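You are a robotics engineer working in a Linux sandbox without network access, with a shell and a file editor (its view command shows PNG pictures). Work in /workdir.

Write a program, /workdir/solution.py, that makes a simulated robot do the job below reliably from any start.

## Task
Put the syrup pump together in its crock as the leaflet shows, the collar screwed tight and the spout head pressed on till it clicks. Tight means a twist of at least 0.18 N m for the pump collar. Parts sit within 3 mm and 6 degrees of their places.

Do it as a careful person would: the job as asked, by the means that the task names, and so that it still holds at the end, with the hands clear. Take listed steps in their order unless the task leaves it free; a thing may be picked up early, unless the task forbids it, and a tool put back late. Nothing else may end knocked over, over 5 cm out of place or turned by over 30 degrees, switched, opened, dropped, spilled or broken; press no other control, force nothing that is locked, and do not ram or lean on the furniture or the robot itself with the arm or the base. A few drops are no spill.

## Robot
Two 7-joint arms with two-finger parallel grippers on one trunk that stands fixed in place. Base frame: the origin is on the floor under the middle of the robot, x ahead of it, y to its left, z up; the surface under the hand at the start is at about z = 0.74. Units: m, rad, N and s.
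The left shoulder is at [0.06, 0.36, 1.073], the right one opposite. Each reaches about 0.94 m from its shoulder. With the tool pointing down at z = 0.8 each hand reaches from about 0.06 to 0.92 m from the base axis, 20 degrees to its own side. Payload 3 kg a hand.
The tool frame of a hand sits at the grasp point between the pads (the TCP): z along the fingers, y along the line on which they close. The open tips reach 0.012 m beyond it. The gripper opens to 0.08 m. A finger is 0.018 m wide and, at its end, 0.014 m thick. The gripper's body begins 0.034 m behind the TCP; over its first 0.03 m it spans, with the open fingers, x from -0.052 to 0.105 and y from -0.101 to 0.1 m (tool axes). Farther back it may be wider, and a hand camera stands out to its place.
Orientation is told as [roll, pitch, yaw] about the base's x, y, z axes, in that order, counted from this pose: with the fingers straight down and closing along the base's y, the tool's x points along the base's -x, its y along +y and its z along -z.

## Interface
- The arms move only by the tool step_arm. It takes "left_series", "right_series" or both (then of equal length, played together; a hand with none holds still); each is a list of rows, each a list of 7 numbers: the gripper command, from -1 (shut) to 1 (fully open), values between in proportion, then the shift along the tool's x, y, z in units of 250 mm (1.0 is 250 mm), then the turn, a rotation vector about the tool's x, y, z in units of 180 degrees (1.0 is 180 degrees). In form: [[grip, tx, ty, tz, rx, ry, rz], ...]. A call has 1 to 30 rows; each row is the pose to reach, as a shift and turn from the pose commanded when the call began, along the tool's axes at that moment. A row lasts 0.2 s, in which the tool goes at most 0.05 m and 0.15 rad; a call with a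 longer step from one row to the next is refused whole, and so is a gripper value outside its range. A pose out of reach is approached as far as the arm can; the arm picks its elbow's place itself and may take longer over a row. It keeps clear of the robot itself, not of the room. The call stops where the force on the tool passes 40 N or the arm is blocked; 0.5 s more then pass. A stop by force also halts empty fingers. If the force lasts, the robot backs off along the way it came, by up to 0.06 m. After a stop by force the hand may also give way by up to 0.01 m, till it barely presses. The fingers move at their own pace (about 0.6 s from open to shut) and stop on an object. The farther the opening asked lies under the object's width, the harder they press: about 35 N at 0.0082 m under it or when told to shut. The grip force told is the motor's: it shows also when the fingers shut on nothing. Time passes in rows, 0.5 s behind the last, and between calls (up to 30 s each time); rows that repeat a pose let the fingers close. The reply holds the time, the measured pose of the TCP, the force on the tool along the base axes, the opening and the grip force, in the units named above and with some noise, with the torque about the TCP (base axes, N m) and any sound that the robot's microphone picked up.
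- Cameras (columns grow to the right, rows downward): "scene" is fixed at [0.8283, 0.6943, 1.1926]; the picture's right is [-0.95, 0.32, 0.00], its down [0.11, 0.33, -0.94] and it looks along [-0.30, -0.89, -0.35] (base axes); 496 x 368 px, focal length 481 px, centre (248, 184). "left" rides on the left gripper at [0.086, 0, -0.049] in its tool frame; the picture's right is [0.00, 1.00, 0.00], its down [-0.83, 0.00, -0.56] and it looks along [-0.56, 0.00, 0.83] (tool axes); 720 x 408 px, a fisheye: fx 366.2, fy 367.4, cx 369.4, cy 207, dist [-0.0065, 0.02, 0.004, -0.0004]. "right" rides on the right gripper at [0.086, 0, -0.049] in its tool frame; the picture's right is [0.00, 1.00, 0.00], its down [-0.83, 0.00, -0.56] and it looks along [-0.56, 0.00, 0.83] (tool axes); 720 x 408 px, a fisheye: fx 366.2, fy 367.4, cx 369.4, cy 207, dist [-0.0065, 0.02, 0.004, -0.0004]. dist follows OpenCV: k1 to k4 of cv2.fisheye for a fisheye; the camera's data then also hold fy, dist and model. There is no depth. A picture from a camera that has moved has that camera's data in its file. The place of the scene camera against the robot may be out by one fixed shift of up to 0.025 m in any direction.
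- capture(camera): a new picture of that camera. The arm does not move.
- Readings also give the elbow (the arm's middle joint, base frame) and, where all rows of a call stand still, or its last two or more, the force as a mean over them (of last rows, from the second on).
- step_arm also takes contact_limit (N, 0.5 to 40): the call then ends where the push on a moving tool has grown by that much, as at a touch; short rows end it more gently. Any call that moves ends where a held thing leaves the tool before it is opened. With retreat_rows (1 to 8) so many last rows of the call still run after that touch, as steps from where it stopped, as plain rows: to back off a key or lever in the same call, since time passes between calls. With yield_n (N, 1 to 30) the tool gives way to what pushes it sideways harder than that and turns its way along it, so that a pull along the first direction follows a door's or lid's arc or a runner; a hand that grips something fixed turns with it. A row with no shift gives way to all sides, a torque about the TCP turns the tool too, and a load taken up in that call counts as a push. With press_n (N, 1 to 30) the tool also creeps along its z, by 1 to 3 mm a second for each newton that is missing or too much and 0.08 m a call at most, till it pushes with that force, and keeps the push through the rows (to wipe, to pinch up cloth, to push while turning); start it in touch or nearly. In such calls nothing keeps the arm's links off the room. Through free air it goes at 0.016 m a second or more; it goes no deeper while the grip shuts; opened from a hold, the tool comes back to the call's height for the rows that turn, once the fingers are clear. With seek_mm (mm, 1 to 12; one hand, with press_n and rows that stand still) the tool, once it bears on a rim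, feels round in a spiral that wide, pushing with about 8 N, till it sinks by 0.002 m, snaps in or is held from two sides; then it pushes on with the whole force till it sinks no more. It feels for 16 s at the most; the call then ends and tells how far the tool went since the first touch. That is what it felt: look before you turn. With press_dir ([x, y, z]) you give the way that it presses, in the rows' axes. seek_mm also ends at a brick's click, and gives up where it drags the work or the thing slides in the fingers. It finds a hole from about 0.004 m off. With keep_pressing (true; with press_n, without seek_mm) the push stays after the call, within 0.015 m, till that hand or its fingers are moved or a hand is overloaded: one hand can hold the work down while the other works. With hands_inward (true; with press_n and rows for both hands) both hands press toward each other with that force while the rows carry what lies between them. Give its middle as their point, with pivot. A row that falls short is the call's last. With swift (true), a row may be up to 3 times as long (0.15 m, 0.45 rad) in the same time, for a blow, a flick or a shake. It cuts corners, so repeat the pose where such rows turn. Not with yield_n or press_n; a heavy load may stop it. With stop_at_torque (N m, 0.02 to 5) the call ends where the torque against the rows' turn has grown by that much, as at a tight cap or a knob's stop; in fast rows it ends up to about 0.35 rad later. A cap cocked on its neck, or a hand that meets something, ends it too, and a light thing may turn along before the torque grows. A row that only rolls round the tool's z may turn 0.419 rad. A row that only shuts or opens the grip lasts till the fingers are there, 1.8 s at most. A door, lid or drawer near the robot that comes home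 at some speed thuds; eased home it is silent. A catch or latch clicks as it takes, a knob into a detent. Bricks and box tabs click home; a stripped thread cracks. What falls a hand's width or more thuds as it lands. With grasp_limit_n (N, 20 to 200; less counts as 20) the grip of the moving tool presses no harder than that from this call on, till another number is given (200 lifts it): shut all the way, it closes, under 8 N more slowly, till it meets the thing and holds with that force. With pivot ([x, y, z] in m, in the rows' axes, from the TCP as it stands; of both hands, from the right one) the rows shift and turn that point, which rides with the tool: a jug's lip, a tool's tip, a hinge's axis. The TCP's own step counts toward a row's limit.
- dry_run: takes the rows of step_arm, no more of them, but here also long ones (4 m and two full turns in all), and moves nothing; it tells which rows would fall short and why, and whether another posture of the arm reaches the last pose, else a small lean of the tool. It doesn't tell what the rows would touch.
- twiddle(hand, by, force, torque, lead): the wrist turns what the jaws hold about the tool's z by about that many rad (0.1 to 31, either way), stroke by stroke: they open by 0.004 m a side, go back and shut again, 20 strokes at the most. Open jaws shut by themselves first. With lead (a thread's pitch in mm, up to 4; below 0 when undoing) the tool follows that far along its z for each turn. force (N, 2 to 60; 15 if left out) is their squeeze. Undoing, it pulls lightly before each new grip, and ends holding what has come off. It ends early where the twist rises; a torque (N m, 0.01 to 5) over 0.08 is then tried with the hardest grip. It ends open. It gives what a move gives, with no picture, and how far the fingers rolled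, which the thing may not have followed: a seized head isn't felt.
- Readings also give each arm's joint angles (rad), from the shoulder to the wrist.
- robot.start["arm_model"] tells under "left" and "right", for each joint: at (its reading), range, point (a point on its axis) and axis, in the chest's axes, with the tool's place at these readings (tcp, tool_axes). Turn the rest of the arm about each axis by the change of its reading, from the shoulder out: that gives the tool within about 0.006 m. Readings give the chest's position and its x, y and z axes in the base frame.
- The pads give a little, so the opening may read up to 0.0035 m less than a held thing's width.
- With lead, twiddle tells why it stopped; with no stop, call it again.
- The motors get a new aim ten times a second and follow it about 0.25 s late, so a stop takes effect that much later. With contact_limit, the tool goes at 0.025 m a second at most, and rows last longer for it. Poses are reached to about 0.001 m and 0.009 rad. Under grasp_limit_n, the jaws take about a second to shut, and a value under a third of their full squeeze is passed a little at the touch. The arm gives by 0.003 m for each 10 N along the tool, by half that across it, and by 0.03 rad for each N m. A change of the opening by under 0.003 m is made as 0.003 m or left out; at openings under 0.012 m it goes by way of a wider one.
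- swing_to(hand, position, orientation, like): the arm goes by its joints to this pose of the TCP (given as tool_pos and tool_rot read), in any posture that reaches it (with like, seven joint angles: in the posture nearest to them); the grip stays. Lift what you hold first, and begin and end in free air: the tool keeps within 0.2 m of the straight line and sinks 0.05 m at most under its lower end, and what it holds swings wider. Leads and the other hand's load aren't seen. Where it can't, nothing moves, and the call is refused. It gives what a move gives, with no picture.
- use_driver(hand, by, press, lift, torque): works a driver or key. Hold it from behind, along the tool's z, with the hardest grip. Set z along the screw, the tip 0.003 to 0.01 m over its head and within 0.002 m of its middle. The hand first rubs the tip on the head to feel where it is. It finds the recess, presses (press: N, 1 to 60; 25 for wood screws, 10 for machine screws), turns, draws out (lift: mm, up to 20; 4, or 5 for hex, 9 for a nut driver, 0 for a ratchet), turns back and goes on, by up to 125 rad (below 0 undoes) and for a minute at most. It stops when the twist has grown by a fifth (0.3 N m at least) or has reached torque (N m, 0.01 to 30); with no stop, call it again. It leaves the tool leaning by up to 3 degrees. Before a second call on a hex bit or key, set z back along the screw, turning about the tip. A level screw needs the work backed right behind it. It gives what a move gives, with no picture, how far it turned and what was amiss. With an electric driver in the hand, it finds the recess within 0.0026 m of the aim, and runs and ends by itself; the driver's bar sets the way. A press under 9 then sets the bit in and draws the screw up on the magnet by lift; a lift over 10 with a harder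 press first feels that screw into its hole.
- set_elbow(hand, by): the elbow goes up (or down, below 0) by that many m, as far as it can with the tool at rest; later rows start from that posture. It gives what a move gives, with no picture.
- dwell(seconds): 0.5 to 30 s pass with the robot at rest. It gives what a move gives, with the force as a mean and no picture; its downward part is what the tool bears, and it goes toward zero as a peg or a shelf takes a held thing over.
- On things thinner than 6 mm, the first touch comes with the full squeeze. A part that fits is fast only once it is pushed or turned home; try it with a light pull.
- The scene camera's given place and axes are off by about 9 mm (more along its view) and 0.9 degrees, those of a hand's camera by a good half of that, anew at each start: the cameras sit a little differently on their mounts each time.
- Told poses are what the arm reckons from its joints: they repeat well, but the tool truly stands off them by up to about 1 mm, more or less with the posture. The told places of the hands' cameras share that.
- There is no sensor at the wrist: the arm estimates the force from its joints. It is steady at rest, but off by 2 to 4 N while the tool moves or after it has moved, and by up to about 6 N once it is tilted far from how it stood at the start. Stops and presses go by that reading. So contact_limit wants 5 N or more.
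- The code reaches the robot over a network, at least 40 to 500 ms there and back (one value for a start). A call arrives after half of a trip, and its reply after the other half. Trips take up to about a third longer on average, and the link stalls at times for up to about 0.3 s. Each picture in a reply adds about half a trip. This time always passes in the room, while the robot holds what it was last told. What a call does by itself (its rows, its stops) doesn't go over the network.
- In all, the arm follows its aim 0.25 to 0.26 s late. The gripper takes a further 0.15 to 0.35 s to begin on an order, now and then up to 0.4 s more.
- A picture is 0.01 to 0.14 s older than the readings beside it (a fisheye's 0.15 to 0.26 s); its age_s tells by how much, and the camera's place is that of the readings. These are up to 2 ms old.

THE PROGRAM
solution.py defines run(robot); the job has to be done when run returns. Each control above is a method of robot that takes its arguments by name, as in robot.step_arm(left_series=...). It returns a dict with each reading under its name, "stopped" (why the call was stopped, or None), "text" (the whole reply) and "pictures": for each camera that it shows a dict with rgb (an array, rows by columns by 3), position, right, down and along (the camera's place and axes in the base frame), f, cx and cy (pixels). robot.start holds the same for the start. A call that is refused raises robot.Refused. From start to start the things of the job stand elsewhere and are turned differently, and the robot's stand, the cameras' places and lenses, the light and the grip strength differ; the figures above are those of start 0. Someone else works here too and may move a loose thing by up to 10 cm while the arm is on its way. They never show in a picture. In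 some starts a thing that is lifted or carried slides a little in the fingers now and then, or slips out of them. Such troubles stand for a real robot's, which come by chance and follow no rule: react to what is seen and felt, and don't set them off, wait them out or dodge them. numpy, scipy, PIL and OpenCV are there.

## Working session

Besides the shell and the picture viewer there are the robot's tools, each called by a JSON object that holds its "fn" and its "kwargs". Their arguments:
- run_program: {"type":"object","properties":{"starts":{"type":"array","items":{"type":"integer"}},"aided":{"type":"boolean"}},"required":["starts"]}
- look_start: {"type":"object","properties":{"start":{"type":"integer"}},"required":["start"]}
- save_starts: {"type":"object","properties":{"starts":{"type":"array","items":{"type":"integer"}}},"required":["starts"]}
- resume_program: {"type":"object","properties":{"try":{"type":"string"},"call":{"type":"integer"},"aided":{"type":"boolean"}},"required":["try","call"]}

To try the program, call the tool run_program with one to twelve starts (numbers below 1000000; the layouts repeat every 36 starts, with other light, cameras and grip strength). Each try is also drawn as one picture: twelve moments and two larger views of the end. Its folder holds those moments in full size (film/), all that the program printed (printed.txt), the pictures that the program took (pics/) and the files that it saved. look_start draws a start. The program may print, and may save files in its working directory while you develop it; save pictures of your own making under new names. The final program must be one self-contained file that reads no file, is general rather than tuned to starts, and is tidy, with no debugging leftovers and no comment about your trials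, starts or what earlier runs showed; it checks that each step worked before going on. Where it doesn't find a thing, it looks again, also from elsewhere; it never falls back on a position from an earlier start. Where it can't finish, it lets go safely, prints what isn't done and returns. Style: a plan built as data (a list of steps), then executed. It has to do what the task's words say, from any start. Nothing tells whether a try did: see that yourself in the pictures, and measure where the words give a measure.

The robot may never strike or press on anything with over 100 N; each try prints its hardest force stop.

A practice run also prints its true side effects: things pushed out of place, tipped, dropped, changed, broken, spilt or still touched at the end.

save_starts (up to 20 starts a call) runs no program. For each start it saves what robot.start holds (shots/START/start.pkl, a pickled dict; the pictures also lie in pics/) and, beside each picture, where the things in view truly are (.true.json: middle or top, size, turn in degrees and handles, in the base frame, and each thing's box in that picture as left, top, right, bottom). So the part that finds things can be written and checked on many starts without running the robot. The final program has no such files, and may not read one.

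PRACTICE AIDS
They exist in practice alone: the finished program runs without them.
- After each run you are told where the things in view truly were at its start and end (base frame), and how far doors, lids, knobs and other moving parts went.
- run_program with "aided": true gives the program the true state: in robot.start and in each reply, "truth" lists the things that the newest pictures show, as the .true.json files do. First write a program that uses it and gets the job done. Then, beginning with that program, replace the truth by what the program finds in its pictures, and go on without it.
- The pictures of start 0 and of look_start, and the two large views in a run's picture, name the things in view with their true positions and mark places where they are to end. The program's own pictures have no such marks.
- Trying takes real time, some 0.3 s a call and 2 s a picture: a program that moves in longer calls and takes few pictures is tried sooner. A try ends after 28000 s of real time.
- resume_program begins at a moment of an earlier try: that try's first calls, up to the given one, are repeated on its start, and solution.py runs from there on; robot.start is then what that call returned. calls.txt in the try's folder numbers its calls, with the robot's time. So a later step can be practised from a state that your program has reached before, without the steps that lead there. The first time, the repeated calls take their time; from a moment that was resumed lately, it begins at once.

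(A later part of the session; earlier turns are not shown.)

```bash
cd /workdir && wc -l src/*.py && cat src/00_head.py src/05_frames.py src/10_arm.py
```

```text
   18 src/00_head.py
   54 src/05_frames.py
  200 src/10_arm.py
   61 src/20_space.py
  109 src/30_view.py
  210 src/40_shape.py
   68 src/50_parts.py
  180 src/55_find.py
  104 src/57_room.py
   38 src/60_plan.py
  146 src/65_grasp.py
  218 src/70_scene.py
  299 src/80_job.py
 1705 total
"""Assembles the syrup pump in its crock, in the order that the leaflet shows."""
from copy import copy
from dataclasses import dataclass, replace
from functools import cached_property, lru_cache, partial

import cv2
import numpy as np
from numpy.linalg import inv, norm
from scipy import ndimage
from scipy.spatial import Delaunay, cKDTree
from scipy.spatial.transform import Rotation

UP = np.array([0.0, 0.0, 1.0])
TABLE_Z = 0.74


class Trouble(Exception):
    """Something didn't go as planned."""
# ---------------------------------------------------------------- frames


def frame_of(shift=(0, 0, 0), turn=(0, 0, 0)):
    """A frame is a 4 x 4 matrix; turn is a rotation vector."""
    frame = np.eye(4)
    frame[:3, :3] = cv2.Rodrigues(np.array(turn, float))[0]
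    frame[:3, 3] = shift
    return frame


def frame_with(origin, axes):
    return frame_of(origin, Rotation.from_matrix(np.transpose(axes)).as_rotvec())


def hand_frame(point, yaw=0.0, pitch=0.0, roll=0.0):
    """The tool frame at a point. Without angles the fingers point down and the camera is on the near side."""
    return frame_with(point, Rotation.from_euler("xyz", [roll, pitch, yaw]).apply(np.diag([-1.0, 1.0, -1.0])))


def raised(frame, by):
    return frame_of(by * UP) @ frame


def carry(frame, points):
    return points @ frame[:3, :3].T + frame[:3, 3]


def difference(start, end):
    """The shift, in base axes, and the turn, in the start's axes, that lead from one frame to the other."""
    return end[:3, 3] - start[:3, 3], Rotation.from_matrix(start[:3, :3].T @ end[:3, :3]).as_rotvec()


def line(start, end, step):
    """Up to 30 frames, about step apart, that lead straight from one frame to the other."""
    shift, turn = difference(start, end)
    count = int(min(30, np.ceil(max(norm(shift) / step, norm(turn) / 0.12, 1))))
    return np.array([frame_of(share * shift) @ start @ frame_of(turn=share * turn) for share in np.arange(1, count + 1) / count])


def unit(vectors):
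    return vectors / (norm(vectors, axis=-1, keepdims=True) + 1e-12)


def wrap(angle):
    return (angle + np.pi) % (2 * np.pi) - np.pi


def bearing(vector):
    return np.arctan2(vector[1], vector[0])


def ramp(values, zero, one):
    return np.clip((values - zero) / (one - zero), 0, 1)
# ---------------------------------------------------------------- arms

TRAVEL_Z = 1.10
STRAIGHT_ELBOW = 0.45
EASY_POSTURE = (0.0, 0.3, 0.0, 1.6, 0.0, 1.3, 0.0)
TOUCH = 6.0
FELL_SHORT = "it fell short"
SLIPPED = "left the tool"


class Chain:
    """An arm's joints. The third is kept at zero, which keeps the elbow up."""

    def __init__(self, model, chest):
        self.at = np.array(model["at"])
        self.low, self.high = np.array(model["range"]).T
        self.low[3] = STRAIGHT_ELBOW
        self.points = carry(chest, np.array(model["point"]))
        self.axes = unit(np.array(model["axis"])) @ chest[:3, :3].T
        self.tool = chest @ frame_with(model["tcp"], model["tool_axes"])

    def place(self, angles):
        """For each row of angles: the joints' points, their axes, and the tool frame."""
        moved, joint = np.tile(np.eye(4), (2, len(angles), 1, 1))
        points, axes = [], []
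        for point, axis, turns in zip(self.points, self.axes, (angles - self.at).T):
            points.append(moved[:, :3, :3] @ point + moved[:, :3, 3])
            axes.append(moved[:, :3, :3] @ axis)
            joint[:, :3, :3] = Rotation.from_rotvec(turns[:, None] * axis).as_matrix()
            joint[:, :3, 3] = point - joint[:, :3, :3] @ point
            moved = moved @ joint
        return np.stack(points, 1), np.stack(axes, 1), moved @ self.tool

    def solve(self, frames, like=EASY_POSTURE):
        """For each tool frame: the joint angles, and how far the tightest of them is from its end (-1 if out of reach)."""
        angles = np.broadcast_to(like, (len(frames), 7)) * [1, 1, 0, 1, 1, 1, 0]
        for _ in range(16):
            points, axes, tool = self.place(angles)
            miss = np.hstack([frames[:, :3, 3] - tool[:, :3, 3], 0.3 * (frames[:, :3, 2] - tool[:, :3, 2])])
            slopes = np.dstack([np.cross(axes, tool[:, None, :3, 3] - points), 0.3 * np.cross(axes, tool[:, None, :3, 2])])
            slopes[:, [2, 6]] = 0
            change = np.linalg.solve(slopes @ slopes.transpose(0, 2, 1) + 1e-4 * np.eye(7), slopes @ miss[..., None])[..., 0]
            angles = np.clip(angles + 0.5 * change / np.maximum(np.abs(change).max(1, keepdims=True), 0.5), self.low, self.high)
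        now, wanted = tool[:, :3, 0], frames[:, :3, 0]
        roll = np.arctan2((np.cross(now, wanted) * axes[:, 6]).sum(1), (now * wanted).sum(1))
        middle = (self.low[6] + self.high[6]) / 2
        angles[:, 6] = middle + wrap(roll - middle)
        slack = np.minimum(angles - self.low, self.high - angles).min(1)
        return angles, np.where(norm(miss, axis=1) < 0.001, slack, -1.0)


class Link:
    """Calls the robot and keeps its newest readings."""

    def __init__(self, robot):
        self.robot = robot
        self.readings = dict(robot.start)

    def call(self, control, **arguments):
        reply = getattr(self.robot, control)(**arguments)
        self.readings.update(reply)
        return reply


class Arm:
    """Moves one hand to tool frames given in the base frame."""

    def __init__(self, link, side):
        self.link, self.side = link, side
        chest = frame_with(link.readings["chest position"], link.readings["chest axes"])
        self.chain = Chain(link.readings["arm_model"][side], chest)
        self.shoulder = self.chain.points[0]
        self.outward = np.sign(self.shoulder[1])
        self.grip = 1.0
        self.mount = np.eye(4)  # where the camera truly sits, from where it is told to

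    def read(self, name):
        return np.array(self.link.readings[f"{self.side}_{name}"], float)

    @property
    def frame(self):
        return hand_frame(self.read("tool_pos"), *self.read("tool_rot")[::-1])

    @property
    def opening(self):
        return float(self.read("opening"))

    def play(self, steps, **options):
        """Plays shifts and turns along the tool's axes, one pair a row."""
        rows = [[self.grip, *map(float, np.divide(shift, 0.25)), *map(float, np.divide(turn, np.pi))] for shift, turn in steps]
        return self.link.call("step_arm", **{f"{self.side}_series": rows}, **options)

    def hold(self, rows=2, **options):
        return self.play([(np.zeros(3), np.zeros(3))] * rows, **options)

    def jaws(self, width, rows=2, **options):
        self.grip = float(np.clip(width / 0.04 - 1, -1, 1))
        return self.hold(rows, **options)

    def visit(self, frames, **options):
        """Goes through the frames, one a row. Returns why it didn't get to the last, or None."""
        start = self.frame
        moves = [difference(start, frame) for frame in frames]
        stopped = self.play([(shift @ start[:3, :3], turn) for shift, turn in moves], **options)["stopped"]
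        shift, turn = difference(self.frame, frames[-1])
        return stopped or (FELL_SHORT if norm(shift) > 0.008 or norm(turn) > 0.06 else None)

    def move(self, goal, step=0.035, **options):
        return self.visit(line(self.frame, goal, step), **options)

    def check(self, stopped):
        if stopped:
            raise Trouble(f"the {self.side} arm stopped: {stopped}")

    def follow(self, frames):
        for first in range(0, len(frames), 30):
            part = frames[first:first + 30]
            stopped = self.visit(part)
            self.check(self.move(part[-1]) if stopped == FELL_SHORT else stopped)

    def go(self, goal, step=0.035):
        self.follow(line(self.frame, goal, step))

    def creep(self, goal):
        """Goes to a goal nearby with care; friction in the joints makes the repeats necessary."""
        for _ in range(3):
            self.go(goal, step=0.01)
            if norm(difference(self.frame, goal)[0]) < 0.0003:
                break

    def feel(self, goal, near=0.002, force=TOUCH):
        """Goes toward the goal till it is that near or something is in the way, and returns how far is left."""
        left, progress = norm(difference(self.frame, goal)[0]), np.inf
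        while left > near and progress > 0.0025:
            shift = difference(self.frame, goal)[0]
            stopped = self.move(frame_of(shift * (min(0.06 / left, 1) - 1)) @ goal, step=0.002, contact_limit=force)
            self.check(SLIPPED in (stopped or "") and stopped)
            progress = left - norm(difference(self.frame, goal)[0])
            left -= progress
        return left

    def press(self, force, rows=8):
        return self.hold(rows, press_n=force, press_dir=(-UP @ self.frame[:3, :3]).tolist())

    def let_go(self, width):
        self.move(raised(self.frame, 0.001))
        self.jaws(width, 3)
        self.move(self.frame @ frame_of(-0.015 * UP), step=0.005)
        self.go(raised(self.frame, 0.045), step=0.015)

    def nearest_in_reach(self, frame, like=EASY_POSTURE):
        """The frame, drawn toward the shoulder as far as it has to be, and the joint angles for it."""
        inward = unit((self.shoulder - frame[:3, 3]) * [1, 1, 0])
        frames = np.array([frame_of(by * inward) @ frame for by in np.arange(0, 0.4, 0.01)])
        angles, slack = self.chain.solve(frames, like)
        best = np.minimum(slack, 0.35).argmax()
        return frames[best], angles[best]

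    def overhead(self, frame, like):
        return self.nearest_in_reach(raised(frame, max(TRAVEL_Z - frame[2, 3], 0)), like)

    def rise(self):
        if self.frame[2, 3] < TRAVEL_Z - 0.03:
            self.go(self.overhead(self.frame, self.read("joint angles"))[0])

    def arc(self, start, end, like):
        """Tool frames, one a row, and their joint points, on a level way along which the joints turn evenly."""
        now = self.read("joint angles")
        first, last = self.chain.solve(start[None], now)[0][0], self.chain.solve(end[None], like)[0][0]
        first[6] = now[6] + wrap(first[6] - now[6])
        shares = np.linspace(0, 1, 300)[:, None]
        joints, _, frames = self.chain.place(first + shares * (last - first))
        frames[:, 2, 3] = np.linspace(start[2, 3], end[2, 3], len(frames))
        frames[-1] = end
        moves = [difference(*pair) for pair in zip(frames, frames[1:])]
        time = np.cumsum([0] + [max(norm(shift) / 0.04, norm(turn) / 0.12) for shift, turn in moves])
        rows = np.minimum(np.searchsorted(time, np.linspace(0, time[-1], int(time[-1]) + 2)[1:]), len(frames) - 1)
        rows[-1] = len(frames) - 1
        return frames[rows], joints[rows]

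    def swing(self, goal, like=EASY_POSTURE):
        """Rises, and swings over the things on the table till it is over the goal."""
        self.rise()
        above, angles = self.overhead(goal, like)
        roll_pitch_yaw = Rotation.from_matrix(above[:3, :3] @ hand_frame(np.zeros(3))[:3, :3]).as_euler("xyz")
        try:
            self.check(self.link.call("swing_to", hand=self.side, position=above[:3, 3].tolist(),
                                      orientation=roll_pitch_yaw.tolist(), like=angles.tolist())["stopped"])
        except self.link.robot.Refused:
            note("swing refused")
            self.follow(self.arc(self.frame, above, angles)[0])

    def park(self):
        place = np.array([0.38, 0.5 * self.outward, TRAVEL_Z + 0.02])
        if norm(self.frame[:3, 3] - place) > 0.03:
            self.swing(hand_frame(place))

    def facing(self, point):
        """The yaw at which the wrist is near the middle of its range when the hand is over the point."""
        return bearing(point - self.shoulder) - 0.5 * self.outward
```

```bash
cd /workdir && cat src/80_job.py
```

```text
# ---------------------------------------------------------------- the job

ATTEMPTS = 6
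NUDGES = np.vstack([np.zeros(3), circle(6)[[0, 2, 4, 1, 3, 5]]])
TIGHT_TORQUE = 0.4  # well over the 0.18 N m asked for, as the arm feels a twist only roughly


def seen_in_hand(view, body):
    """The held body where the view shows it: it may have slid or tipped between the fingers."""
    def fitted(guess):
        held = inv(view.hand) @ guess.frame
        spread = np.array([0.0002, 0.0001, 0.0001, 0.002, 0.003])
        return fit_edges([view], lambda n: body.at(view.hand @ frame_of(n[:3], (*n[3:], 0)) @ held), spread, (5, 3, 2, 2))

    near, near_share = fitted(body)
    far, far_share = fitted(slide_to_edges([view], body.moved(-0.012 * UP), [UP], 0.013))
    note("in hand", near_share, (near.foot - body.foot) * 1e3, np.degrees(difference(body.frame, near.frame)[1]), far_share, (far.foot - body.foot) * 1e3)
    return far if far_share > max(0.35, near_share + 0.1) else near


def sits_right(step, seat, part, above=0.0):
    """Whether the part is in its place, or on its axis and up to so far above it."""
    shift = part.top - part.at(seat).top
    askew = norm(difference(seat, part.frame)[1]) if step.kind is SPOUT else part.tilt
    return norm(shift - np.clip(shift[2], 0, above) * UP) < 0.0027 and askew < 0.09


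class Job:
    def __init__(self, robot):
        self.link = Link(robot)
        self.scene = Scene(self.link)
        self.mishaps = Trouble, robot.Refused
        self.to_do = list(PLAN)
        self.carried = None  # the grasp on a part that may still be put back
        self.failed = []  # the tool frames in which the present part couldn't be taken

    def take(self, grasp):
        scene, step, arm = self.scene, grasp.step, grasp.arm
        kind, taking = step.kind, grasp.start @ inv(grasp.held)
        scene.loose[kind] = scene.loose[kind].at(grasp.start)
        scene.swing(arm, taking, grasp.taking_posture)
        arm.jaws(step.gape)
        arm.go(raised(taking, HOVER))
        arm.feel(raised(scene.confirm(arm, kind) @ inv(grasp.held), 0.035))
        taking = scene.confirm(arm, kind) @ inv(grasp.held)
        arm.creep(raised(taking, 0.035))
        self.failed.append(taking)
        if arm.feel(taking) > 0.003:
            raise Trouble(f"something is in the hand's way at the {kind.name}")
        arm.creep(taking)
        arm.jaws(step.clasp, 4, grasp_limit_n=step.squeeze)
        note("shut", kind.name, arm.opening, arm.read("gripper_force"))
        part = scene.loose.pop(kind)
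        if step.finish != "lay aside":
            was = part
            part = settle([scene.look(arm)], kind, part, 0.002)
            note("gripped", kind.name, (part.foot - was.foot) @ arm.frame[:3, :3] * 1e3, truth=(kind, part))
        grasp.start, grasp.held = part.frame, inv(arm.frame) @ part.frame
        self.carried = grasp
        arm.move(raised(taking, 0.006), step=0.0003 if kind is SEAL and on_post(part) else 0.002)
        self.check_hold(grasp)
        self.failed.pop()

    def check_hold(self, grasp):
        if not grasp.holds():
            raise Trouble(f"the fingers don't hold the {grasp.step.kind.name}")

    def release(self, grasp):
        """Lets go of the part. What may cling is felt for afterwards, and set down again if it has come along."""
        arm, step, down = grasp.arm, grasp.step, grasp.arm.frame
        self.carried = None
        for _ in range(6 if step.wipe else 0):
            arm.jaws(step.gape, 3)
            arm.visit([down @ frame_of((0, way * step.wipe, 0)) for way in (1, 1, 1, -1, -1, -1, 0, 0)])
            arm.move(raised(down, 0.008 + 3 * step.wipe), step=0.004)
            arm.jaws(step.clasp, 4)
            if not grasp.holds():
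                break
            note("CLINGS")
            arm.feel(down, 0.001)
        arm.let_go(step.gape)

    def carry(self, grasp, goal, posture):
        """Carries the held part to over this frame of it."""
        load = Body(grasp.step.kind.lathes, grasp.held).surface()
        grasp.arm.go(raised(grasp.arm.frame, 0.015), step=0.005)
        self.scene.carry_over(grasp.arm, load, goal @ inv(grasp.held), posture)

    def put_down(self, grasp, goal, posture):
        """Sets the held part down in this frame of it, and lets go."""
        arm, down = grasp.arm, goal @ inv(grasp.held)
        if norm(arm.frame[:3, 3] - down[:3, 3]) > 0.025:
            self.carry(grasp, raised(goal, 0.06), posture)
            arm.go(raised(down, 0.04))
        arm.feel(down, 0.001)
        self.release(grasp)

    def aim(self, step, grasp, within):
        """Looks at the crock and the held part, and returns the tool frame that brings the part to its seat."""
        view = self.scene.look(grasp.arm)
        part = seen_in_hand(view, Body(step.kind.lathes, view.hand @ grasp.held))
        note("held", step.kind.name, truth=(step.kind, part))
        grasp.held = inv(view.hand) @ part.frame
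        self.scene.track_crock([view], within, (part,))
        return frame_of(self.scene.seat(step)[:3, 3] - grasp.end[:3, 3]) @ grasp.end @ inv(grasp.held)

    def lower(self, step, grasp):
        """Brings the held part over its seat and lowers it in, feeling for the way where it catches."""
        scene, arm = self.scene, grasp.arm
        entry = scene.crock.surface()[:, 2].max() - scene.seat(step)[2, 3]
        self.carry(grasp, raised(grasp.end, entry + 0.025 - step.short), grasp.putting_posture)
        self.check_hold(grasp)
        home = self.aim(step, grasp, 0.008)
        beyond = 0 if step.finish == "drop in" else 0.004
        for reach in (0.0013, 0.0026):
            arm.go(raised(home, entry + 0.02), step=0.01)
            home = self.aim(step, grasp, 0.004)
            for nudge in reach * NUDGES:
                goal = frame_of(nudge) @ home
                arm.creep(raised(goal, min(arm.frame[2, 3] - home[2, 3], entry) + 0.004))
                left = arm.feel(raised(goal, step.short - beyond), beyond + 0.0015, step.push) - beyond
                note("lowered", step.kind.name, left * 1e3, (arm.frame - home)[:2, 3] * 1e3, truth=(step.kind, None))
                self.check_hold(grasp)
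                if left < 0.003:
                    self.carried = None
                    return
        raise Trouble(f"the {step.kind.name} doesn't go in")

    def click_on(self, arm):
        for force in (10, 20, 25, 30, 30):
            reply = arm.press(force, 10)
            note("press", force, arm.frame[:3, 3], reply.get("heard"))
            if reply.get("heard"):
                return
        raise Trouble("the spout head doesn't click")

    def place(self, step):
        """Brings the part from the table to its seat, by way of a free spot if it has to be set up first."""
        scene, kind = self.scene, step.kind
        if kind is SPOUT:
            scene.read_label()
        for _ in range(4):
            if kind not in scene.loose:
                raise Trouble(f"the {kind.name} is not to be seen")
            spot, obstacles = scene.free_spot(kind), scene.obstacles(kind)
            grasps = [best_grasp(arm, ways, obstacles, self.failed)
                      for ways in ways_to_fit(step, scene.loose[kind], scene.seat(step), spot) for arm in scene.arms]
            grasp = min(filter(None, grasps), key=lambda grasp: grasp.cost, default=None)
            if not grasp:
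                raise Trouble(f"the {kind.name} is out of reach")
            note("grasp", kind.name, grasp.step.finish, grasp.arm.side, grasp.cost, *[np.degrees(np.arccos(min(1, -(f @ inv(grasp.held))[2, 2]))) for f in (grasp.start, grasp.end)])
            self.take(grasp)
            if grasp.step.finish != "lay aside":
                self.lower(step, grasp)
                if step.finish == "click on":
                    self.click_on(grasp.arm)
                self.release(grasp)
                return
            self.put_down(grasp, grasp.end, grasp.putting_posture)
            scene.examine(kind, spot)
        raise Trouble(f"the {kind.name} doesn't stay upright")

    def reach_over(self, step, tips, width):
        """Brings an upright hand over the seated part. Returns its arm and the frame with the fingertips at this height on the part."""
        scene = self.scene
        arm = scene.nearest_arm(scene.crock.foot)

        def frame():
            return hand_frame(scene.seat(step)[:3, 3] + (tips + 0.012) * UP, arm.facing(scene.crock.foot))

        view = scene.look_from(arm, raised(frame(), 0.035))
        scene.track_crock([view], 0.008, (Body(step.kind.lathes, scene.seat(step)),))
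        arm.jaws(width)
        arm.creep(raised(frame(), 0.02))
        return arm, frame()

    def push_home(self, step):
        arm, flange = self.reach_over(step, 0.112, 0.03)
        arm.feel(raised(flange, -0.004))
        arm.press(15)
        note("pushed", (arm.frame - flange)[2, 3] * 1e3, truth=(step.kind, None))
        arm.go(raised(flange, 0.04), step=0.01)

    def is_tight(self, arm):
        """Twists what is between the jaws slowly, while pressing the crock onto the table so that it doesn't turn along."""
        arm.jaws(0, 4, grasp_limit_n=200)
        for rows in (30, 20):
            arm.press(28)
            stroke = [(np.zeros(3), 0.02 * (row + 1) * UP) for row in range(rows)]
            stopped = arm.play(stroke, press_n=28, stop_at_torque=TIGHT_TORQUE)["stopped"]
            note("tight", stopped, arm.read("moment"), truth=(COLLAR, None))
            if "torque" not in (stopped or ""):
                return False
        return True

    def screw_tight(self, step, part):
        above = part.foot[2] - self.scene.seat(step)[2, 3]
        arm, grip = self.reach_over(step, above + step.tips, step.gape)
        if arm.feel(grip) > 0.003:
            raise Trouble("something is in the hand's way at the collar")
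        for _ in range(18):
            arm.creep(grip)
            reply = self.link.call("twiddle", hand=arm.side, by=3.0, force=30, torque=0.08, lead=3)
            note("twiddle", reply["fingers rolled"], reply["stopped"], arm.frame[:3, 3], truth=(COLLAR, None))
            sunk = 0.003 * reply["fingers rolled"] / (2 * np.pi)
            grip, above = raised(grip, -np.clip(above, 0, sunk)), above - sunk
            if reply["stopped"]:
                if self.is_tight(arm):
                    arm.let_go(step.gape)
                    return
                arm.move(raised(arm.frame, 0.001))
                arm.jaws(step.gape, 3)
        raise Trouble("the collar doesn't get tight")

    def free_hands(self):
        """Puts back what a hand still holds, and takes the hands away."""
        grasp, self.carried = self.carried, None
        try:
            if grasp:
                grasp.arm.hold(3)
                if grasp.arm.opening > 0.002 and abs(grasp.arm.opening - grasp.step.clasp) > 0.002:
                    self.put_down(grasp, grasp.start, grasp.taking_posture)
        except self.mishaps as mishap:
            print(f"Putting back failed: {mishap}.")
        for arm in self.scene.arms:
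            if arm.frame[2, 3] < TRAVEL_Z - 0.03:
                arm.let_go(arm.opening + (0.016 if arm.grip == -1 else 0))

    def look_again(self, step):
        """Finds everything anew. Returns the step's part if it is on its seat; if it is elsewhere, it waits as loose."""
        scene = self.scene
        scene.find_crock()
        views = [view for arm in scene.arms[::-1] for view in scene.sweep(arm)]
        scene.survey([step.kind for step in self.to_do], views)
        part = scene.on_seat(step)
        if part and sits_right(step, scene.seat(step), part, step.short + 0.001 if step.finish in ("push home", "screw tight") else 0):
            scene.loose.pop(step.kind, None)
            return part
        if part:
            scene.loose[step.kind] = part
        elif not scene.track_down(step.kind, views):
            scene.track_down(step.kind, [view for arm in scene.arms for view in scene.sweep(arm, WIDE_SWEEP)])
        return None

    def fit(self, step, again):
        scene = self.scene
        part = self.look_again(step) if again else None
        if not part:
            self.place(step)
        if step.finish == "push home":
            self.push_home(step)
        if step.finish == "screw tight":
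            part = part or scene.on_seat(step)
            if not part or not sits_right(step, scene.seat(step), part, step.short + 0.001):
                raise Trouble("the collar doesn't sit on the neck")
            self.screw_tight(step, part)
        part = scene.on_seat(step)
        if not part or not sits_right(step, scene.seat(step), part):
            raise Trouble(f"the {step.kind.name} is not in its place")
        if step.finish != "drop in":
            scene.join(step.kind, part)

    def prepare(self, again):
        scene = self.scene
        for arm in sorted(scene.arms, key=lambda arm: -abs(arm.frame[1, 3])):
            arm.park()
        scene.find_crock()
        scene.survey([step.kind for step in PLAN], [view for arm in scene.arms[::-1] for view in scene.calibrate(arm)])

    def persist(self, action):
        """Does something, with new attempts after mishaps. Returns whether it got done."""
        self.failed = []
        for attempt in range(ATTEMPTS):
            try:
                action(attempt > 0)
                return True
            except self.mishaps as mishap:
                note("TROUBLE", mishap, truth=(self.to_do[0].kind, None))
                self.free_hands()
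        return False

    def work(self):
        if self.persist(self.prepare):
            while self.to_do and self.persist(partial(self.fit, self.to_do[0])):
                self.to_do.pop(0)
        for arm in self.scene.arms:
            arm.park()


def run(robot):
    job = Job(robot)
    try:
        job.work()
    except job.mishaps as mishap:
        print(f"Stopped: {mishap}.")
    if job.to_do:
        print(f"Not done: {', '.join(step.kind.name for step in job.to_do)}.")
    else:
        print("The pump is put together, the collar is tight and the spout head has clicked.")
```

```bash
cd /workdir && cat src/60_plan.py src/65_grasp.py
```

```text
# ---------------------------------------------------------------- the plan


@dataclass(frozen=True)
class Step:
    """How one part is fitted. Heights and widths are in m."""
    kind: Kind
    finish: str  # "set down", "push home", "drop in", "screw tight", "click on" or "lay aside"
    tips: float  # the fingertips' height over the part's foot
    gape: float  # the jaws' opening around the part
    widths: tuple  # the least and the most that they are open when they hold it
    seat: float = 0.0  # the part's foot over the crock's, when it is home
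    short: float = 0.001  # how far over its seat the part is when the hand has lowered it
    guide: Kind = CROCK  # the thing on whose axis it goes
    clasp: float = 0.0  # the opening asked for to hold it; more than the gape takes it from inside
    squeeze: float = 40.0  # in N
    push: float = TOUCH  # in N, the most with which it is lowered
    wipe: float = 0.0  # how far the fingers move to and fro as they let go, since rubber clings to them

    @property
    def inside(self):
        return self.clasp > self.gape


PLAN = [
    Step(SEAL, "set down", tips=0.0008, gape=0.0, widths=(0.001, 0.008), seat=0.135, short=0.0, clasp=0.02, squeeze=20.0, wipe=0.0015),
    Step(BARREL, "push home", tips=0.1035, gape=0.066, widths=(0.041, 0.047), seat=0.0335, short=0.0015, push=15.0),
    Step(BALL, "drop in", tips=0.0025, gape=0.032, widths=(0.011, 0.018), seat=0.055, short=0.091, guide=BARREL),
    Step(SPRING, "drop in", tips=0.038, gape=0.042, widths=(0.02, 0.026), seat=0.06, short=0.05, guide=BARREL),
    Step(PLUNGER, "set down", tips=0.046, gape=0.036, widths=(0.009, 0.014), seat=0.11, guide=BARREL),
    Step(COLLAR, "screw tight", tips=0.0175, gape=0.076, widths=(0.05, 0.057), seat=0.1274, short=0.009),
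    Step(RING, "set down", tips=0.003, gape=0.044, widths=(0.022, 0.028), seat=0.151, short=0.0),
    Step(SPOUT, "click on", tips=0.0105, gape=0.056, widths=(0.03, 0.038), seat=0.177, short=0.0087),
]

# The seal stays round only if it is held from inside. The post fills it, so it is first squeezed off and laid on the table.
ACROSS = Step(SEAL, "lay aside", tips=0.0006, gape=0.058, widths=(0.003, 0.024), squeeze=20.0, wipe=0.001)
BY_WALL = Step(SEAL, "lay aside", tips=-0.0045, gape=0.02, widths=(0.002, 0.009), squeeze=20.0, wipe=0.015)
# ---------------------------------------------------------------- choosing a grasp

SPINS = np.array([frame_of(turn=angle * UP) for angle in np.arange(48) * np.pi / 24])
LEANS = np.arange(-9, 12) * 0.1
EITHER_WAY = np.array([0, np.pi])
HOVER = 0.09


@dataclass
class Ways:
    """The ways to move a part: from any of its starts, with any of the grips, to any of the ends."""
    step: Step
    starts: np.ndarray  # frames of the part that all look alike
    grips: np.ndarray  # tool frames in the part's frame
    ends: np.ndarray
    costs: object = 0.0  # of the grips


def grips(step, spins=(0.0,)):
    """Tool frames in the part's frame, for each spin about its axis and each lean about the jaws' line."""
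    return np.array([hand_frame((step.tips + 0.012 * np.cos(lean) + 0.009 * abs(np.sin(lean))) * UP, spin, lean)
                     for spin in spins for lean in ([0.0] if step.inside else LEANS)])


def alike(step, body):
    return body.frame[None] if step.kind is SPOUT else body.frame @ SPINS


def ways_upright(step, body, ends):
    """The ways to stand a part up that stands or lies on its side."""
    if body.tilt > TOPPLED:
        level = body.frame @ grips(step, bearing(body.frame[2]) + EITHER_WAY)
        level, lifts = level[level[:, 2, 2] < -0.4], np.arange(0, 0.011, 0.002)
        held = np.vstack([inv(body.frame) @ raised(level, lift) for lift in lifts])
        return Ways(step, body.frame[None], held, ends, np.repeat(150 * lifts, len(level)))
    if step.kind is SPOUT:  # its tube shows best when it points to the camera
        spins = np.add.outer(EITHER_WAY, np.linspace(-0.65, 0.65, 11)).ravel()
        costs = np.repeat(np.sin(spins) ** 2 + 0.3 * (np.cos(spins) > 0), len(LEANS))
        return Ways(step, body.frame[None], grips(step, spins), ends, costs)
    return Ways(step, body.frame @ SPINS, grips(step), ends)


def ways_from_above(step, body, point, across, ends, cost=0.0):
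    """The ways to move a part without tipping it; the jaws close on the point, across a level direction."""
    held = inv(body.frame) @ frame_of(point) @ grips(step, across + EITHER_WAY)
    return Ways(step, body.frame[None], held, ends, cost)


def ways_to_fit(step, body, seat, spot):
    """The ways to bring a part to its seat or, if it can't go there as it is, to lay it down better at the spot."""
    kind, aside = step.kind, replace(step, finish="lay aside")

    def at_spot(*bodies, gap=0.001):
        return np.vstack([frame_of((*spot[:2], gap)) @ SPINS @ grounded(body).frame for body in bodies])

    if kind is SEAL and on_post(body):
        return [ways_upright(ACROSS, body, at_spot(body))]
    if kind is SEAL and (body.tilt > 0.15 or TABLE_Z + 0.008 < body.foot[2] < seat[2, 3] - 0.005):
        rim = carry(body.frame, 0.018 * unit(body.frame[2, :3] * [1, 1, 0]) + 0.0057 * UP)
        return [ways_from_above(BY_WALL, body, rim, bearing(body.frame[:3, 2]) + np.pi / 2, at_spot(body))]
    if body.tilt > UPSIDE_DOWN:
        lying = [fallen(kind, fall) for fall in kind.falls if fall[1] < 180]
        spins = np.add.outer([-bearing(pose.frame[2]) for pose in lying], EITHER_WAY).ravel()
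        held = frame_of(0.012 * UP, (np.pi, 0, 0)) @ grips(replace(step, tips=0.0), spins)
        ways = [Ways(aside, alike(step, body), held, at_spot(*lying, gap=0.002))]
    elif body.tilt > TOPPLED and kind is SPOUT:
        ways = [ways_upright(replace(aside, tips=-0.004), body, at_spot(body.at(np.eye(4)), gap=0.0055))]
    else:
        ways = [ways_upright(step, body, alike(step, body.at(raised(seat, step.short))))]
    if kind is SEAL:
        ways.append(replace(ways_upright(ACROSS, body, at_spot(body)), costs=5.0))
    elif body.tilt > TOPPLED:
        as_it_lies = replace(aside, tips=max(-0.007, TABLE_Z + 0.0015 - body.middle[2]), widths=(0.008, step.widths[1]))
        across = bearing(body.frame[:3, 0 if kind is SPOUT else 2])
        ways.append(ways_from_above(as_it_lies, body, body.middle, across, at_spot(body), cost=7.0))
    return ways


class Approaches:
    """A table of tool frames that an arm might come down to, and how awkward each is."""

    def __init__(self, arm, step, frames, obstacles):
        self.frames, self.opening = frames, step.gape
        flat, shape = frames.reshape(-1, 4, 4), frames.shape[:2]
        angles, slack = arm.chain.solve(flat)
        slack = np.minimum(slack, arm.chain.solve(raised(flat, HOVER), angles)[1] + 0.05)
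        lean = np.arccos(np.clip(-flat[:, 2, 2], -1, 1))
        strain = 2 * ramp(slack, 0.5, 0.15) ** 2 + 0.5 * norm(flat[:, :2, 3] - arm.shoulder[:2], axis=1) + 0.2 * np.abs(angles[:, 4])
        strain += (lean + lean ** 2) * (1.2 if step.kind in (SEAL, COLLAR, SPOUT) else 0.4)
        self.strain = np.where((slack > 0.15) & (headroom(flat, hand_boxes(step.gape)) > 0.0005), strain, np.inf).reshape(shape)
        self.angles, self.joints = angles.reshape(*shape, 7), arm.chain.place(angles)[0].reshape(*shape, 7, 3)
        self.obstacles = [points[norm(points[:, :2] - flat[0, :2, 3], axis=1) < 0.4] for points in obstacles]

    def crowding(self, index):
        return crowding(self.frames[index], self.joints[index], self.opening, *self.obstacles)


def cheapest(costs, extra):
    """The index with the least sum of its cost and extra(index), which is slow to work out; and that sum."""
    best, least = None, np.inf
    for index in zip(*np.unravel_index(np.argsort(costs, axis=None), costs.shape)):
        if costs[index] >= least:
            break
        total = costs[index] + extra(index)
        if total < least:
            best, least = index, total
    return best, least


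@dataclass
class Grasp:
    cost: float
    step: Step
    arm: Arm
    start: np.ndarray  # the part's frame before and after the move
    end: np.ndarray
    held: np.ndarray  # the part's frame in the tool frame
    taking_posture: np.ndarray
    putting_posture: np.ndarray

    def holds(self):
        self.arm.hold(3)
        note("holds", self.step.kind.name, self.arm.opening, truth=(self.step.kind, None))
        return self.step.widths[0] <= self.arm.opening <= self.step.widths[1]


def best_grasp(arm, ways, obstacles, failed):
    """The arm's least awkward way to move the part, unlike the tool frames that failed; None if it has none."""
    step = ways.step
    surface = Body(step.kind.lathes, np.eye(4)).surface()
    clear = np.array([step.inside or hand_gaps(grip, step.gape, surface).min() > 0.002 for grip in ways.grips], bool)
    take, put = (Approaches(arm, step, frames[:, None] @ ways.grips, obstacles) for frames in (ways.starts, ways.ends))
    costs = take.strain + np.where(clear, ways.costs, np.inf)
    for frame in failed:
        costs = costs + 4 * ramp(norm((take.frames - frame) * [1, 1, 1, 20], axis=(2, 3)), 0.8, 0.2)

    @lru_cache(None)
    def best_put(grip):
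        return cheapest(put.strain[:, grip], lambda end: put.crowding((*end, grip)))

    least = put.strain.min(0)
    taking, cost = cheapest(costs + least, lambda index: take.crowding(index) + best_put(index[1])[1] - least[index[1]])
    if taking is None:
        return None
    (start, grip), (end,) = taking, best_put(taking[1])[0]
    return Grasp(cost, step, arm, ways.starts[start], ways.ends[end], inv(ways.grips[grip]), take.angles[taking], put.angles[end, grip])
```

```bash
cd /workdir && cat src/70_scene.py
```

```text
# ---------------------------------------------------------------- keeping track of the table

# Where the hands look from: x, y and pitch. A sweep counts from the crock, with y toward the arm's own side.
FIRST_LOOKS = [(0.56, 0.2, 0.5), (0.56, -0.2, 0.5), (0.4, -0.4, 0.4), (0.4, 0.4, 0.4), (0.4, 0.05, 0.2), (0.7, 0.05, 0.3)]
SWEEP = [(-0.22, 0.22, 0.4), (-0.06, 0.22, 0.45), (0.1, 0.22, 0.1), (0.1, 0.04, 0.1), (-0.06, 0.04, 0.45), (-0.22, 0.04, 0.4)]
WIDE_SWEEP = [(-0.3, 0.12, 0.55), (-0.3, 0.4, 0.5), (-0.1, 0.45, 0.3), (0.15, 0.4, 0.1), (0.25, 0.15, 0.0), (0.0, 0.12, 0.3)]


class Scene:
    """Looks through the hands' cameras, and keeps what they have shown."""

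    def __init__(self, link):
        self.link = link
        self.arms = Arm(link, "left"), Arm(link, "right")
        self.crock = Body(CROCK.lathes, np.eye(4))  # with the parts fitted so far; its x axis points to the label
        self.fitted = {CROCK: np.eye(4)}  # their frames in the crock's, by kind
        self.loose = {}  # the parts that wait, by kind
        self.stands = self.clutter = self.on_table = np.zeros((0, 3))

    def others(self, kind):
        return [self.crock, *(body for other, body in self.loose.items() if other is not kind)]

    def obstacles(self, kind=None):
        """The solid points and the clutter that a hand has to avoid when it fetches this kind."""
        return columns(np.vstack([self.stands, *(body.surface() for body in self.others(kind))])), columns(self.clutter)

    def seat(self, step):
        return self.crock.frame @ frame_of((*self.fitted[step.guide][:2, 3], step.seat))

    def join(self, kind, body):
        """Adds a fitted part to the crock. Its top shows best, so it is taken to reach straight down from there."""
        self.fitted[kind] = frame_of(carry(inv(self.crock.frame), body.top) - norm(body.top - body.foot) * UP)
        self.crock = self.crock.joined(body.at(self.crock.frame @ self.fitted[kind]))

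    def free_spot(self, kind):
        """A point on the table, amid the things, with room for the hand and not far from this part."""
        points = np.vstack(self.obstacles(kind))
        spots = Patch(self.crock.foot, 0.3, 0.01).points.reshape(-1, 3)
        spots = spots[Delaunay(self.on_table[:, :2]).find_simplex(spots[:, :2]) >= 0]
        room = [cKDTree(points[points[:, 2] > TABLE_Z + height, :2]).query(spots[:, :2])[0] - wanted
                for height, wanted in ((0, 0.075), (0.035, 0.125))]
        way = norm(spots - self.loose[kind].foot, axis=1) + norm(spots - self.crock.foot, axis=1) + 10 * ramp(spots[:, 0], 0.65, 1.65)
        return spots[(np.minimum(room, 0).sum(0) - 0.05 * way).argmax()]

    def nearest_arm(self, point):
        return min(self.arms, key=lambda arm: norm(arm.shoulder - point))

    def swing(self, arm, frame, like=EASY_POSTURE):
        for other in self.arms:
            if other is not arm:
                other.park()
        arm.swing(frame, like)

    def carry_over(self, arm, load, goal, like):
        """Carries a load, given as points in the tool frame, to over the goal, as low as the things on the way allow."""
        obstacles = self.obstacles()
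        things = cKDTree(np.vstack(obstacles))
        lowest = max(goal[2, 3], arm.frame[2, 3])
        for z in np.arange(lowest, max(lowest, TRAVEL_Z) + 0.03, 0.03):
            start, end = (raised(frame, z - frame[2, 3]) for frame in (arm.frame, goal))
            start, end = arm.nearest_in_reach(start, arm.read("joint angles"))[0], arm.nearest_in_reach(end, like)[0]
            frames, joints = arm.arc(start, end, like)
            if (things.query(np.vstack([carry(frame, load) for frame in (start, *frames)]))[0].min() > 0.012
                    and all(crowding(*row, 0.08, *obstacles, margin=0.015) < 1 for row in zip(frames[:-1], joints))):
                break
        note("carry", z, goal[2, 3], len(frames))
        arm.follow(np.vstack([line(arm.frame, start, 0.035), frames]))

    def look(self, arm):
        self.link.call("dwell", seconds=0.5)
        return View(self.link.call("capture", camera=arm.side)["pictures"][arm.side], arm)

    def look_from(self, arm, frame):
        """A view from this tool frame, or from as near to it as there is reach and room."""
        frame, angles = arm.nearest_in_reach(frame)
        joints, obstacles = arm.chain.place(angles[None])[0][0], self.obstacles()
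        while frame[2, 3] < TRAVEL_Z and crowding(frame, joints, 0.08, *obstacles, margin=0.005) > 1:
            frame, joints = raised(frame, 0.01), joints + 0.01 * UP
        frame = arm.nearest_in_reach(frame)[0]
        self.swing(arm, frame)
        if frame[2, 3] < TRAVEL_Z - 0.005:
            arm.go(frame)
        return self.look(arm)

    def look_round(self, point, turns):
        arm = self.nearest_arm(point)
        return [self.look_from(arm, hand_frame(point, arm.facing(point) + turn)) for turn in turns]

    def look_into_crock(self):
        arm = self.nearest_arm(self.crock.foot)
        tipped = [hand_frame(np.zeros(3), arm.facing(self.crock.foot) + turn, 0.35) for turn in (0, 1, -1, 2, -2)]
        frames = np.array([frame_of(self.crock.foot + 0.31 * UP - carry(frame, LENS)) @ frame for frame in tipped])
        return self.look_from(arm, frames[np.minimum(arm.chain.solve(frames)[1], 0.36).argmax()])

    def sweep(self, arm, places=SWEEP):
        x, y, _ = self.crock.foot
        return [self.look_from(arm, hand_frame((max(x + ahead, 0.3), y + aside * arm.outward, TRAVEL_Z - 0.02), pitch=pitch))
                for ahead, aside, pitch in places]

    def find_crock(self):
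        views = []
        for x, y, pitch in FIRST_LOOKS:
            views.append(self.look_from(self.arms[y < 0], hand_frame((x, y, TRAVEL_Z), pitch=pitch)))
            for rating, body in search(views, CROCK, Patch((0.6, 0), 0.55, 0.004))[:1] if len(views) > 1 else []:
                note("first look", rating, body.foot)
                if rating > 0.3:
                    self.crock = self.crock.at(frame_of(body.foot - self.crock.foot) @ self.crock.frame)
                    return
        raise Trouble("the crock is not to be seen")

    def track_crock(self, views, within, others=()):
        crock = settle(views, CROCK, self.crock, within, others)
        match = outline_match(views, crock, others)
        note("crock", match, (crock.foot - self.crock.foot) * 1e3, truth=(CROCK, crock))
        if match < 0.3:
            raise Trouble("the crock is not where it was")
        self.crock = crock

    def read_label(self):
        """Looks at the crock from its label's side, and measures where the label faces."""
        front = self.crock.frame[:3, 0]
        spot = self.crock.foot + 0.13 * front + 0.32 * UP
        arm = min(self.arms, key=lambda arm: abs(wrap(bearing(-front) - arm.facing(spot))))
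        views = [self.look_from(arm, hand_frame(spot, bearing(-front)))]
        self.track_crock(views, 0.008)
        angle, clear = label_bearing(views, self.crock)
        self.crock = self.crock.at(frame_of(self.crock.foot, angle * UP))
        note("label", np.degrees(angle), clear, truth=(CROCK, self.crock))
        if clear < 0.3:
            raise Trouble("the crock's label is not to be seen")

    def calibrate(self, arm):
        """Works out how the arm's camera sits, from views of the crock all round; returns the views."""
        views, (x, y, _) = self.sweep(arm), self.crock.foot
        for z, turn in ((1.07, -1.9), (1.07, 0), (1.07, 1.9), (0.93, 1.9), (0.93, 0), (0.93, -1.9)):
            views.append(self.look_from(arm, hand_frame((x, y, z), arm.facing(self.crock.foot) + turn)))

        def arrange(numbers):
            arm.mount = frame_of(numbers[2:5], numbers[5:])
            return self.crock.moved((*numbers[:2], 0))

        crock, share = fit_edges(views, arrange, np.repeat([0.0033, 0.0013, 0.0027], (2, 3, 3)), (24, 16, 10, 6, 4, 2, 2))
        note("calibrated", arm.side, share, crock.foot)
        if share < 0.45:
            raise Trouble(f"the {arm.side} camera's views of the crock don't agree")
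        self.crock = crock
        return views

    def survey(self, kinds, views):
        """Finds the crock, those of these kinds that stand upright, and whatever else is on the table."""
        self.track_crock(best_views(views, self.crock, ()), 0.012)
        self.crock = self.crock.at(frame_of(self.crock.foot, label_bearing(views, self.crock)[0] * UP))
        self.loose = {}
        for kind in kinds:
            for rating, body in search(views, kind, Patch(self.crock.foot, 0.46, 0.002), (self.crock,))[:1]:
                note("found", kind.name, rating, body.foot, truth=(kind, body))
                if rating > 0.3:
                    self.loose[kind] = body
        bodies = self.others(None)
        self.on_table = np.vstack([self.on_table, *(body.surface() for body in bodies)])
        points = standing_points([view.without(bodies) for view in views], Patch(self.crock.foot, 0.48, 0.0025))
        self.stands = np.vstack([self.stands, stand_tops(points, self.crock.foot, self.loose.get(SEAL))])
        known = np.vstack([self.stands, *(body.surface() for body in bodies)])
        self.clutter = np.vstack([self.clutter[self.clutter[:, 2] > TABLE_Z + 0.12], clutter_among(points, known)])

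    def examine(self, kind, point):
        """Looks for a part from close by, however it may lie, and notes it if it is near this point."""
        self.loose.pop(kind, None)
        views, others = self.look_round(point * [1, 1, 0] + (TABLE_Z + 0.15) * UP, (1.3, 0, -1.3)), self.others(kind)
        bodies = [body for _, body in search(views, kind, Patch(point, 0.08, 0.002), others, or_fallen=True)[:4]]
        if kind is SEAL:
            bodies = [fit_seal(views, body, others) for body in bodies[:2]]
        rating, body = max(((likeness(views, kind, body, others), body) for body in bodies), key=lambda entry: entry[0], default=(0, None))
        note("examined", kind.name, rating, *([body.middle, np.degrees(body.tilt)] if body else []), truth=(kind, None))
        if rating > 0.42:
            self.loose[kind] = body
            self.clutter = self.clutter[cKDTree(body.surface()[:, :2]).query(self.clutter[:, :2])[0] > 0.012]
        return kind in self.loose

    def track_down(self, kind, views):
        """Searches the views for a part that may have fallen, and examines the likeliest places."""
        self.loose.pop(kind, None)
        places = []
        for rating, body in search(views, kind, Patch(self.crock.foot, 0.55, 0.002), self.others(kind), or_fallen=True):
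            if rating > 0.12 and len(places) < 4 and all(norm(body.middle - place) > 0.05 for place in places):
                places.append(body.middle)
                note("candidate", kind.name, rating, body.middle, np.degrees(body.tilt), truth=(kind, None))
        return any(self.examine(kind, place) for place in places)

    def confirm(self, arm, kind):
        """Looks at a waiting part from the hand that is over it, and returns its frame."""
        views, others = [self.look(arm)], self.others(kind)
        body = settle(views, kind, self.loose[kind], 0.005, others)
        match = outline_match(views, body, others)
        note("confirm", kind.name, match, body.foot, truth=(kind, body))
        if match < 0.28:
            raise Trouble(f"the {kind.name} is not where it was")
        self.loose[kind] = body
        return body.frame

    def on_seat(self, step):
        """Looks the part's seat over, and returns the part as it sits there, or None."""
        kind, part = step.kind, Body(step.kind.lathes, self.seat(step))
        if step.finish == "drop in":
            view = self.look_into_crock()
            self.track_crock([view], 0.008)
            barrel = Body(BARREL.lathes, self.crock.frame @ self.fitted[BARREL])
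            part = part.at(self.seat(step))
            note("inside", kind.name, blue_patches(view, barrel), outline_match([view], part, (barrel,)), truth=(kind, part))
            return part if (blue_patches(view, barrel) > 1.15 if kind is BALL else outline_match([view], part, (barrel,)) > 0.3) else None
        views = self.look_round(part.top + 0.055 * UP, (0.8, -0.8))
        self.track_crock(views, 0.008, (part,))
        part = part.at(raised(self.seat(step), 0.005))
        part = tipped_to_colour(views, part) if kind is SEAL else slide_to_edges(views, part, [UP], 0.008, (self.crock,))
        part = fit_pose(views, kind, part, (self.crock,), free=True)
        rating = likeness(views, kind, part, (self.crock,))
        note("on seat", kind.name, rating, (part.top - part.at(self.seat(step)).top) * 1e3, np.degrees(difference(self.seat(step), part.frame)[1]), truth=(kind, part))
        return part if rating > 0.3 else None
```

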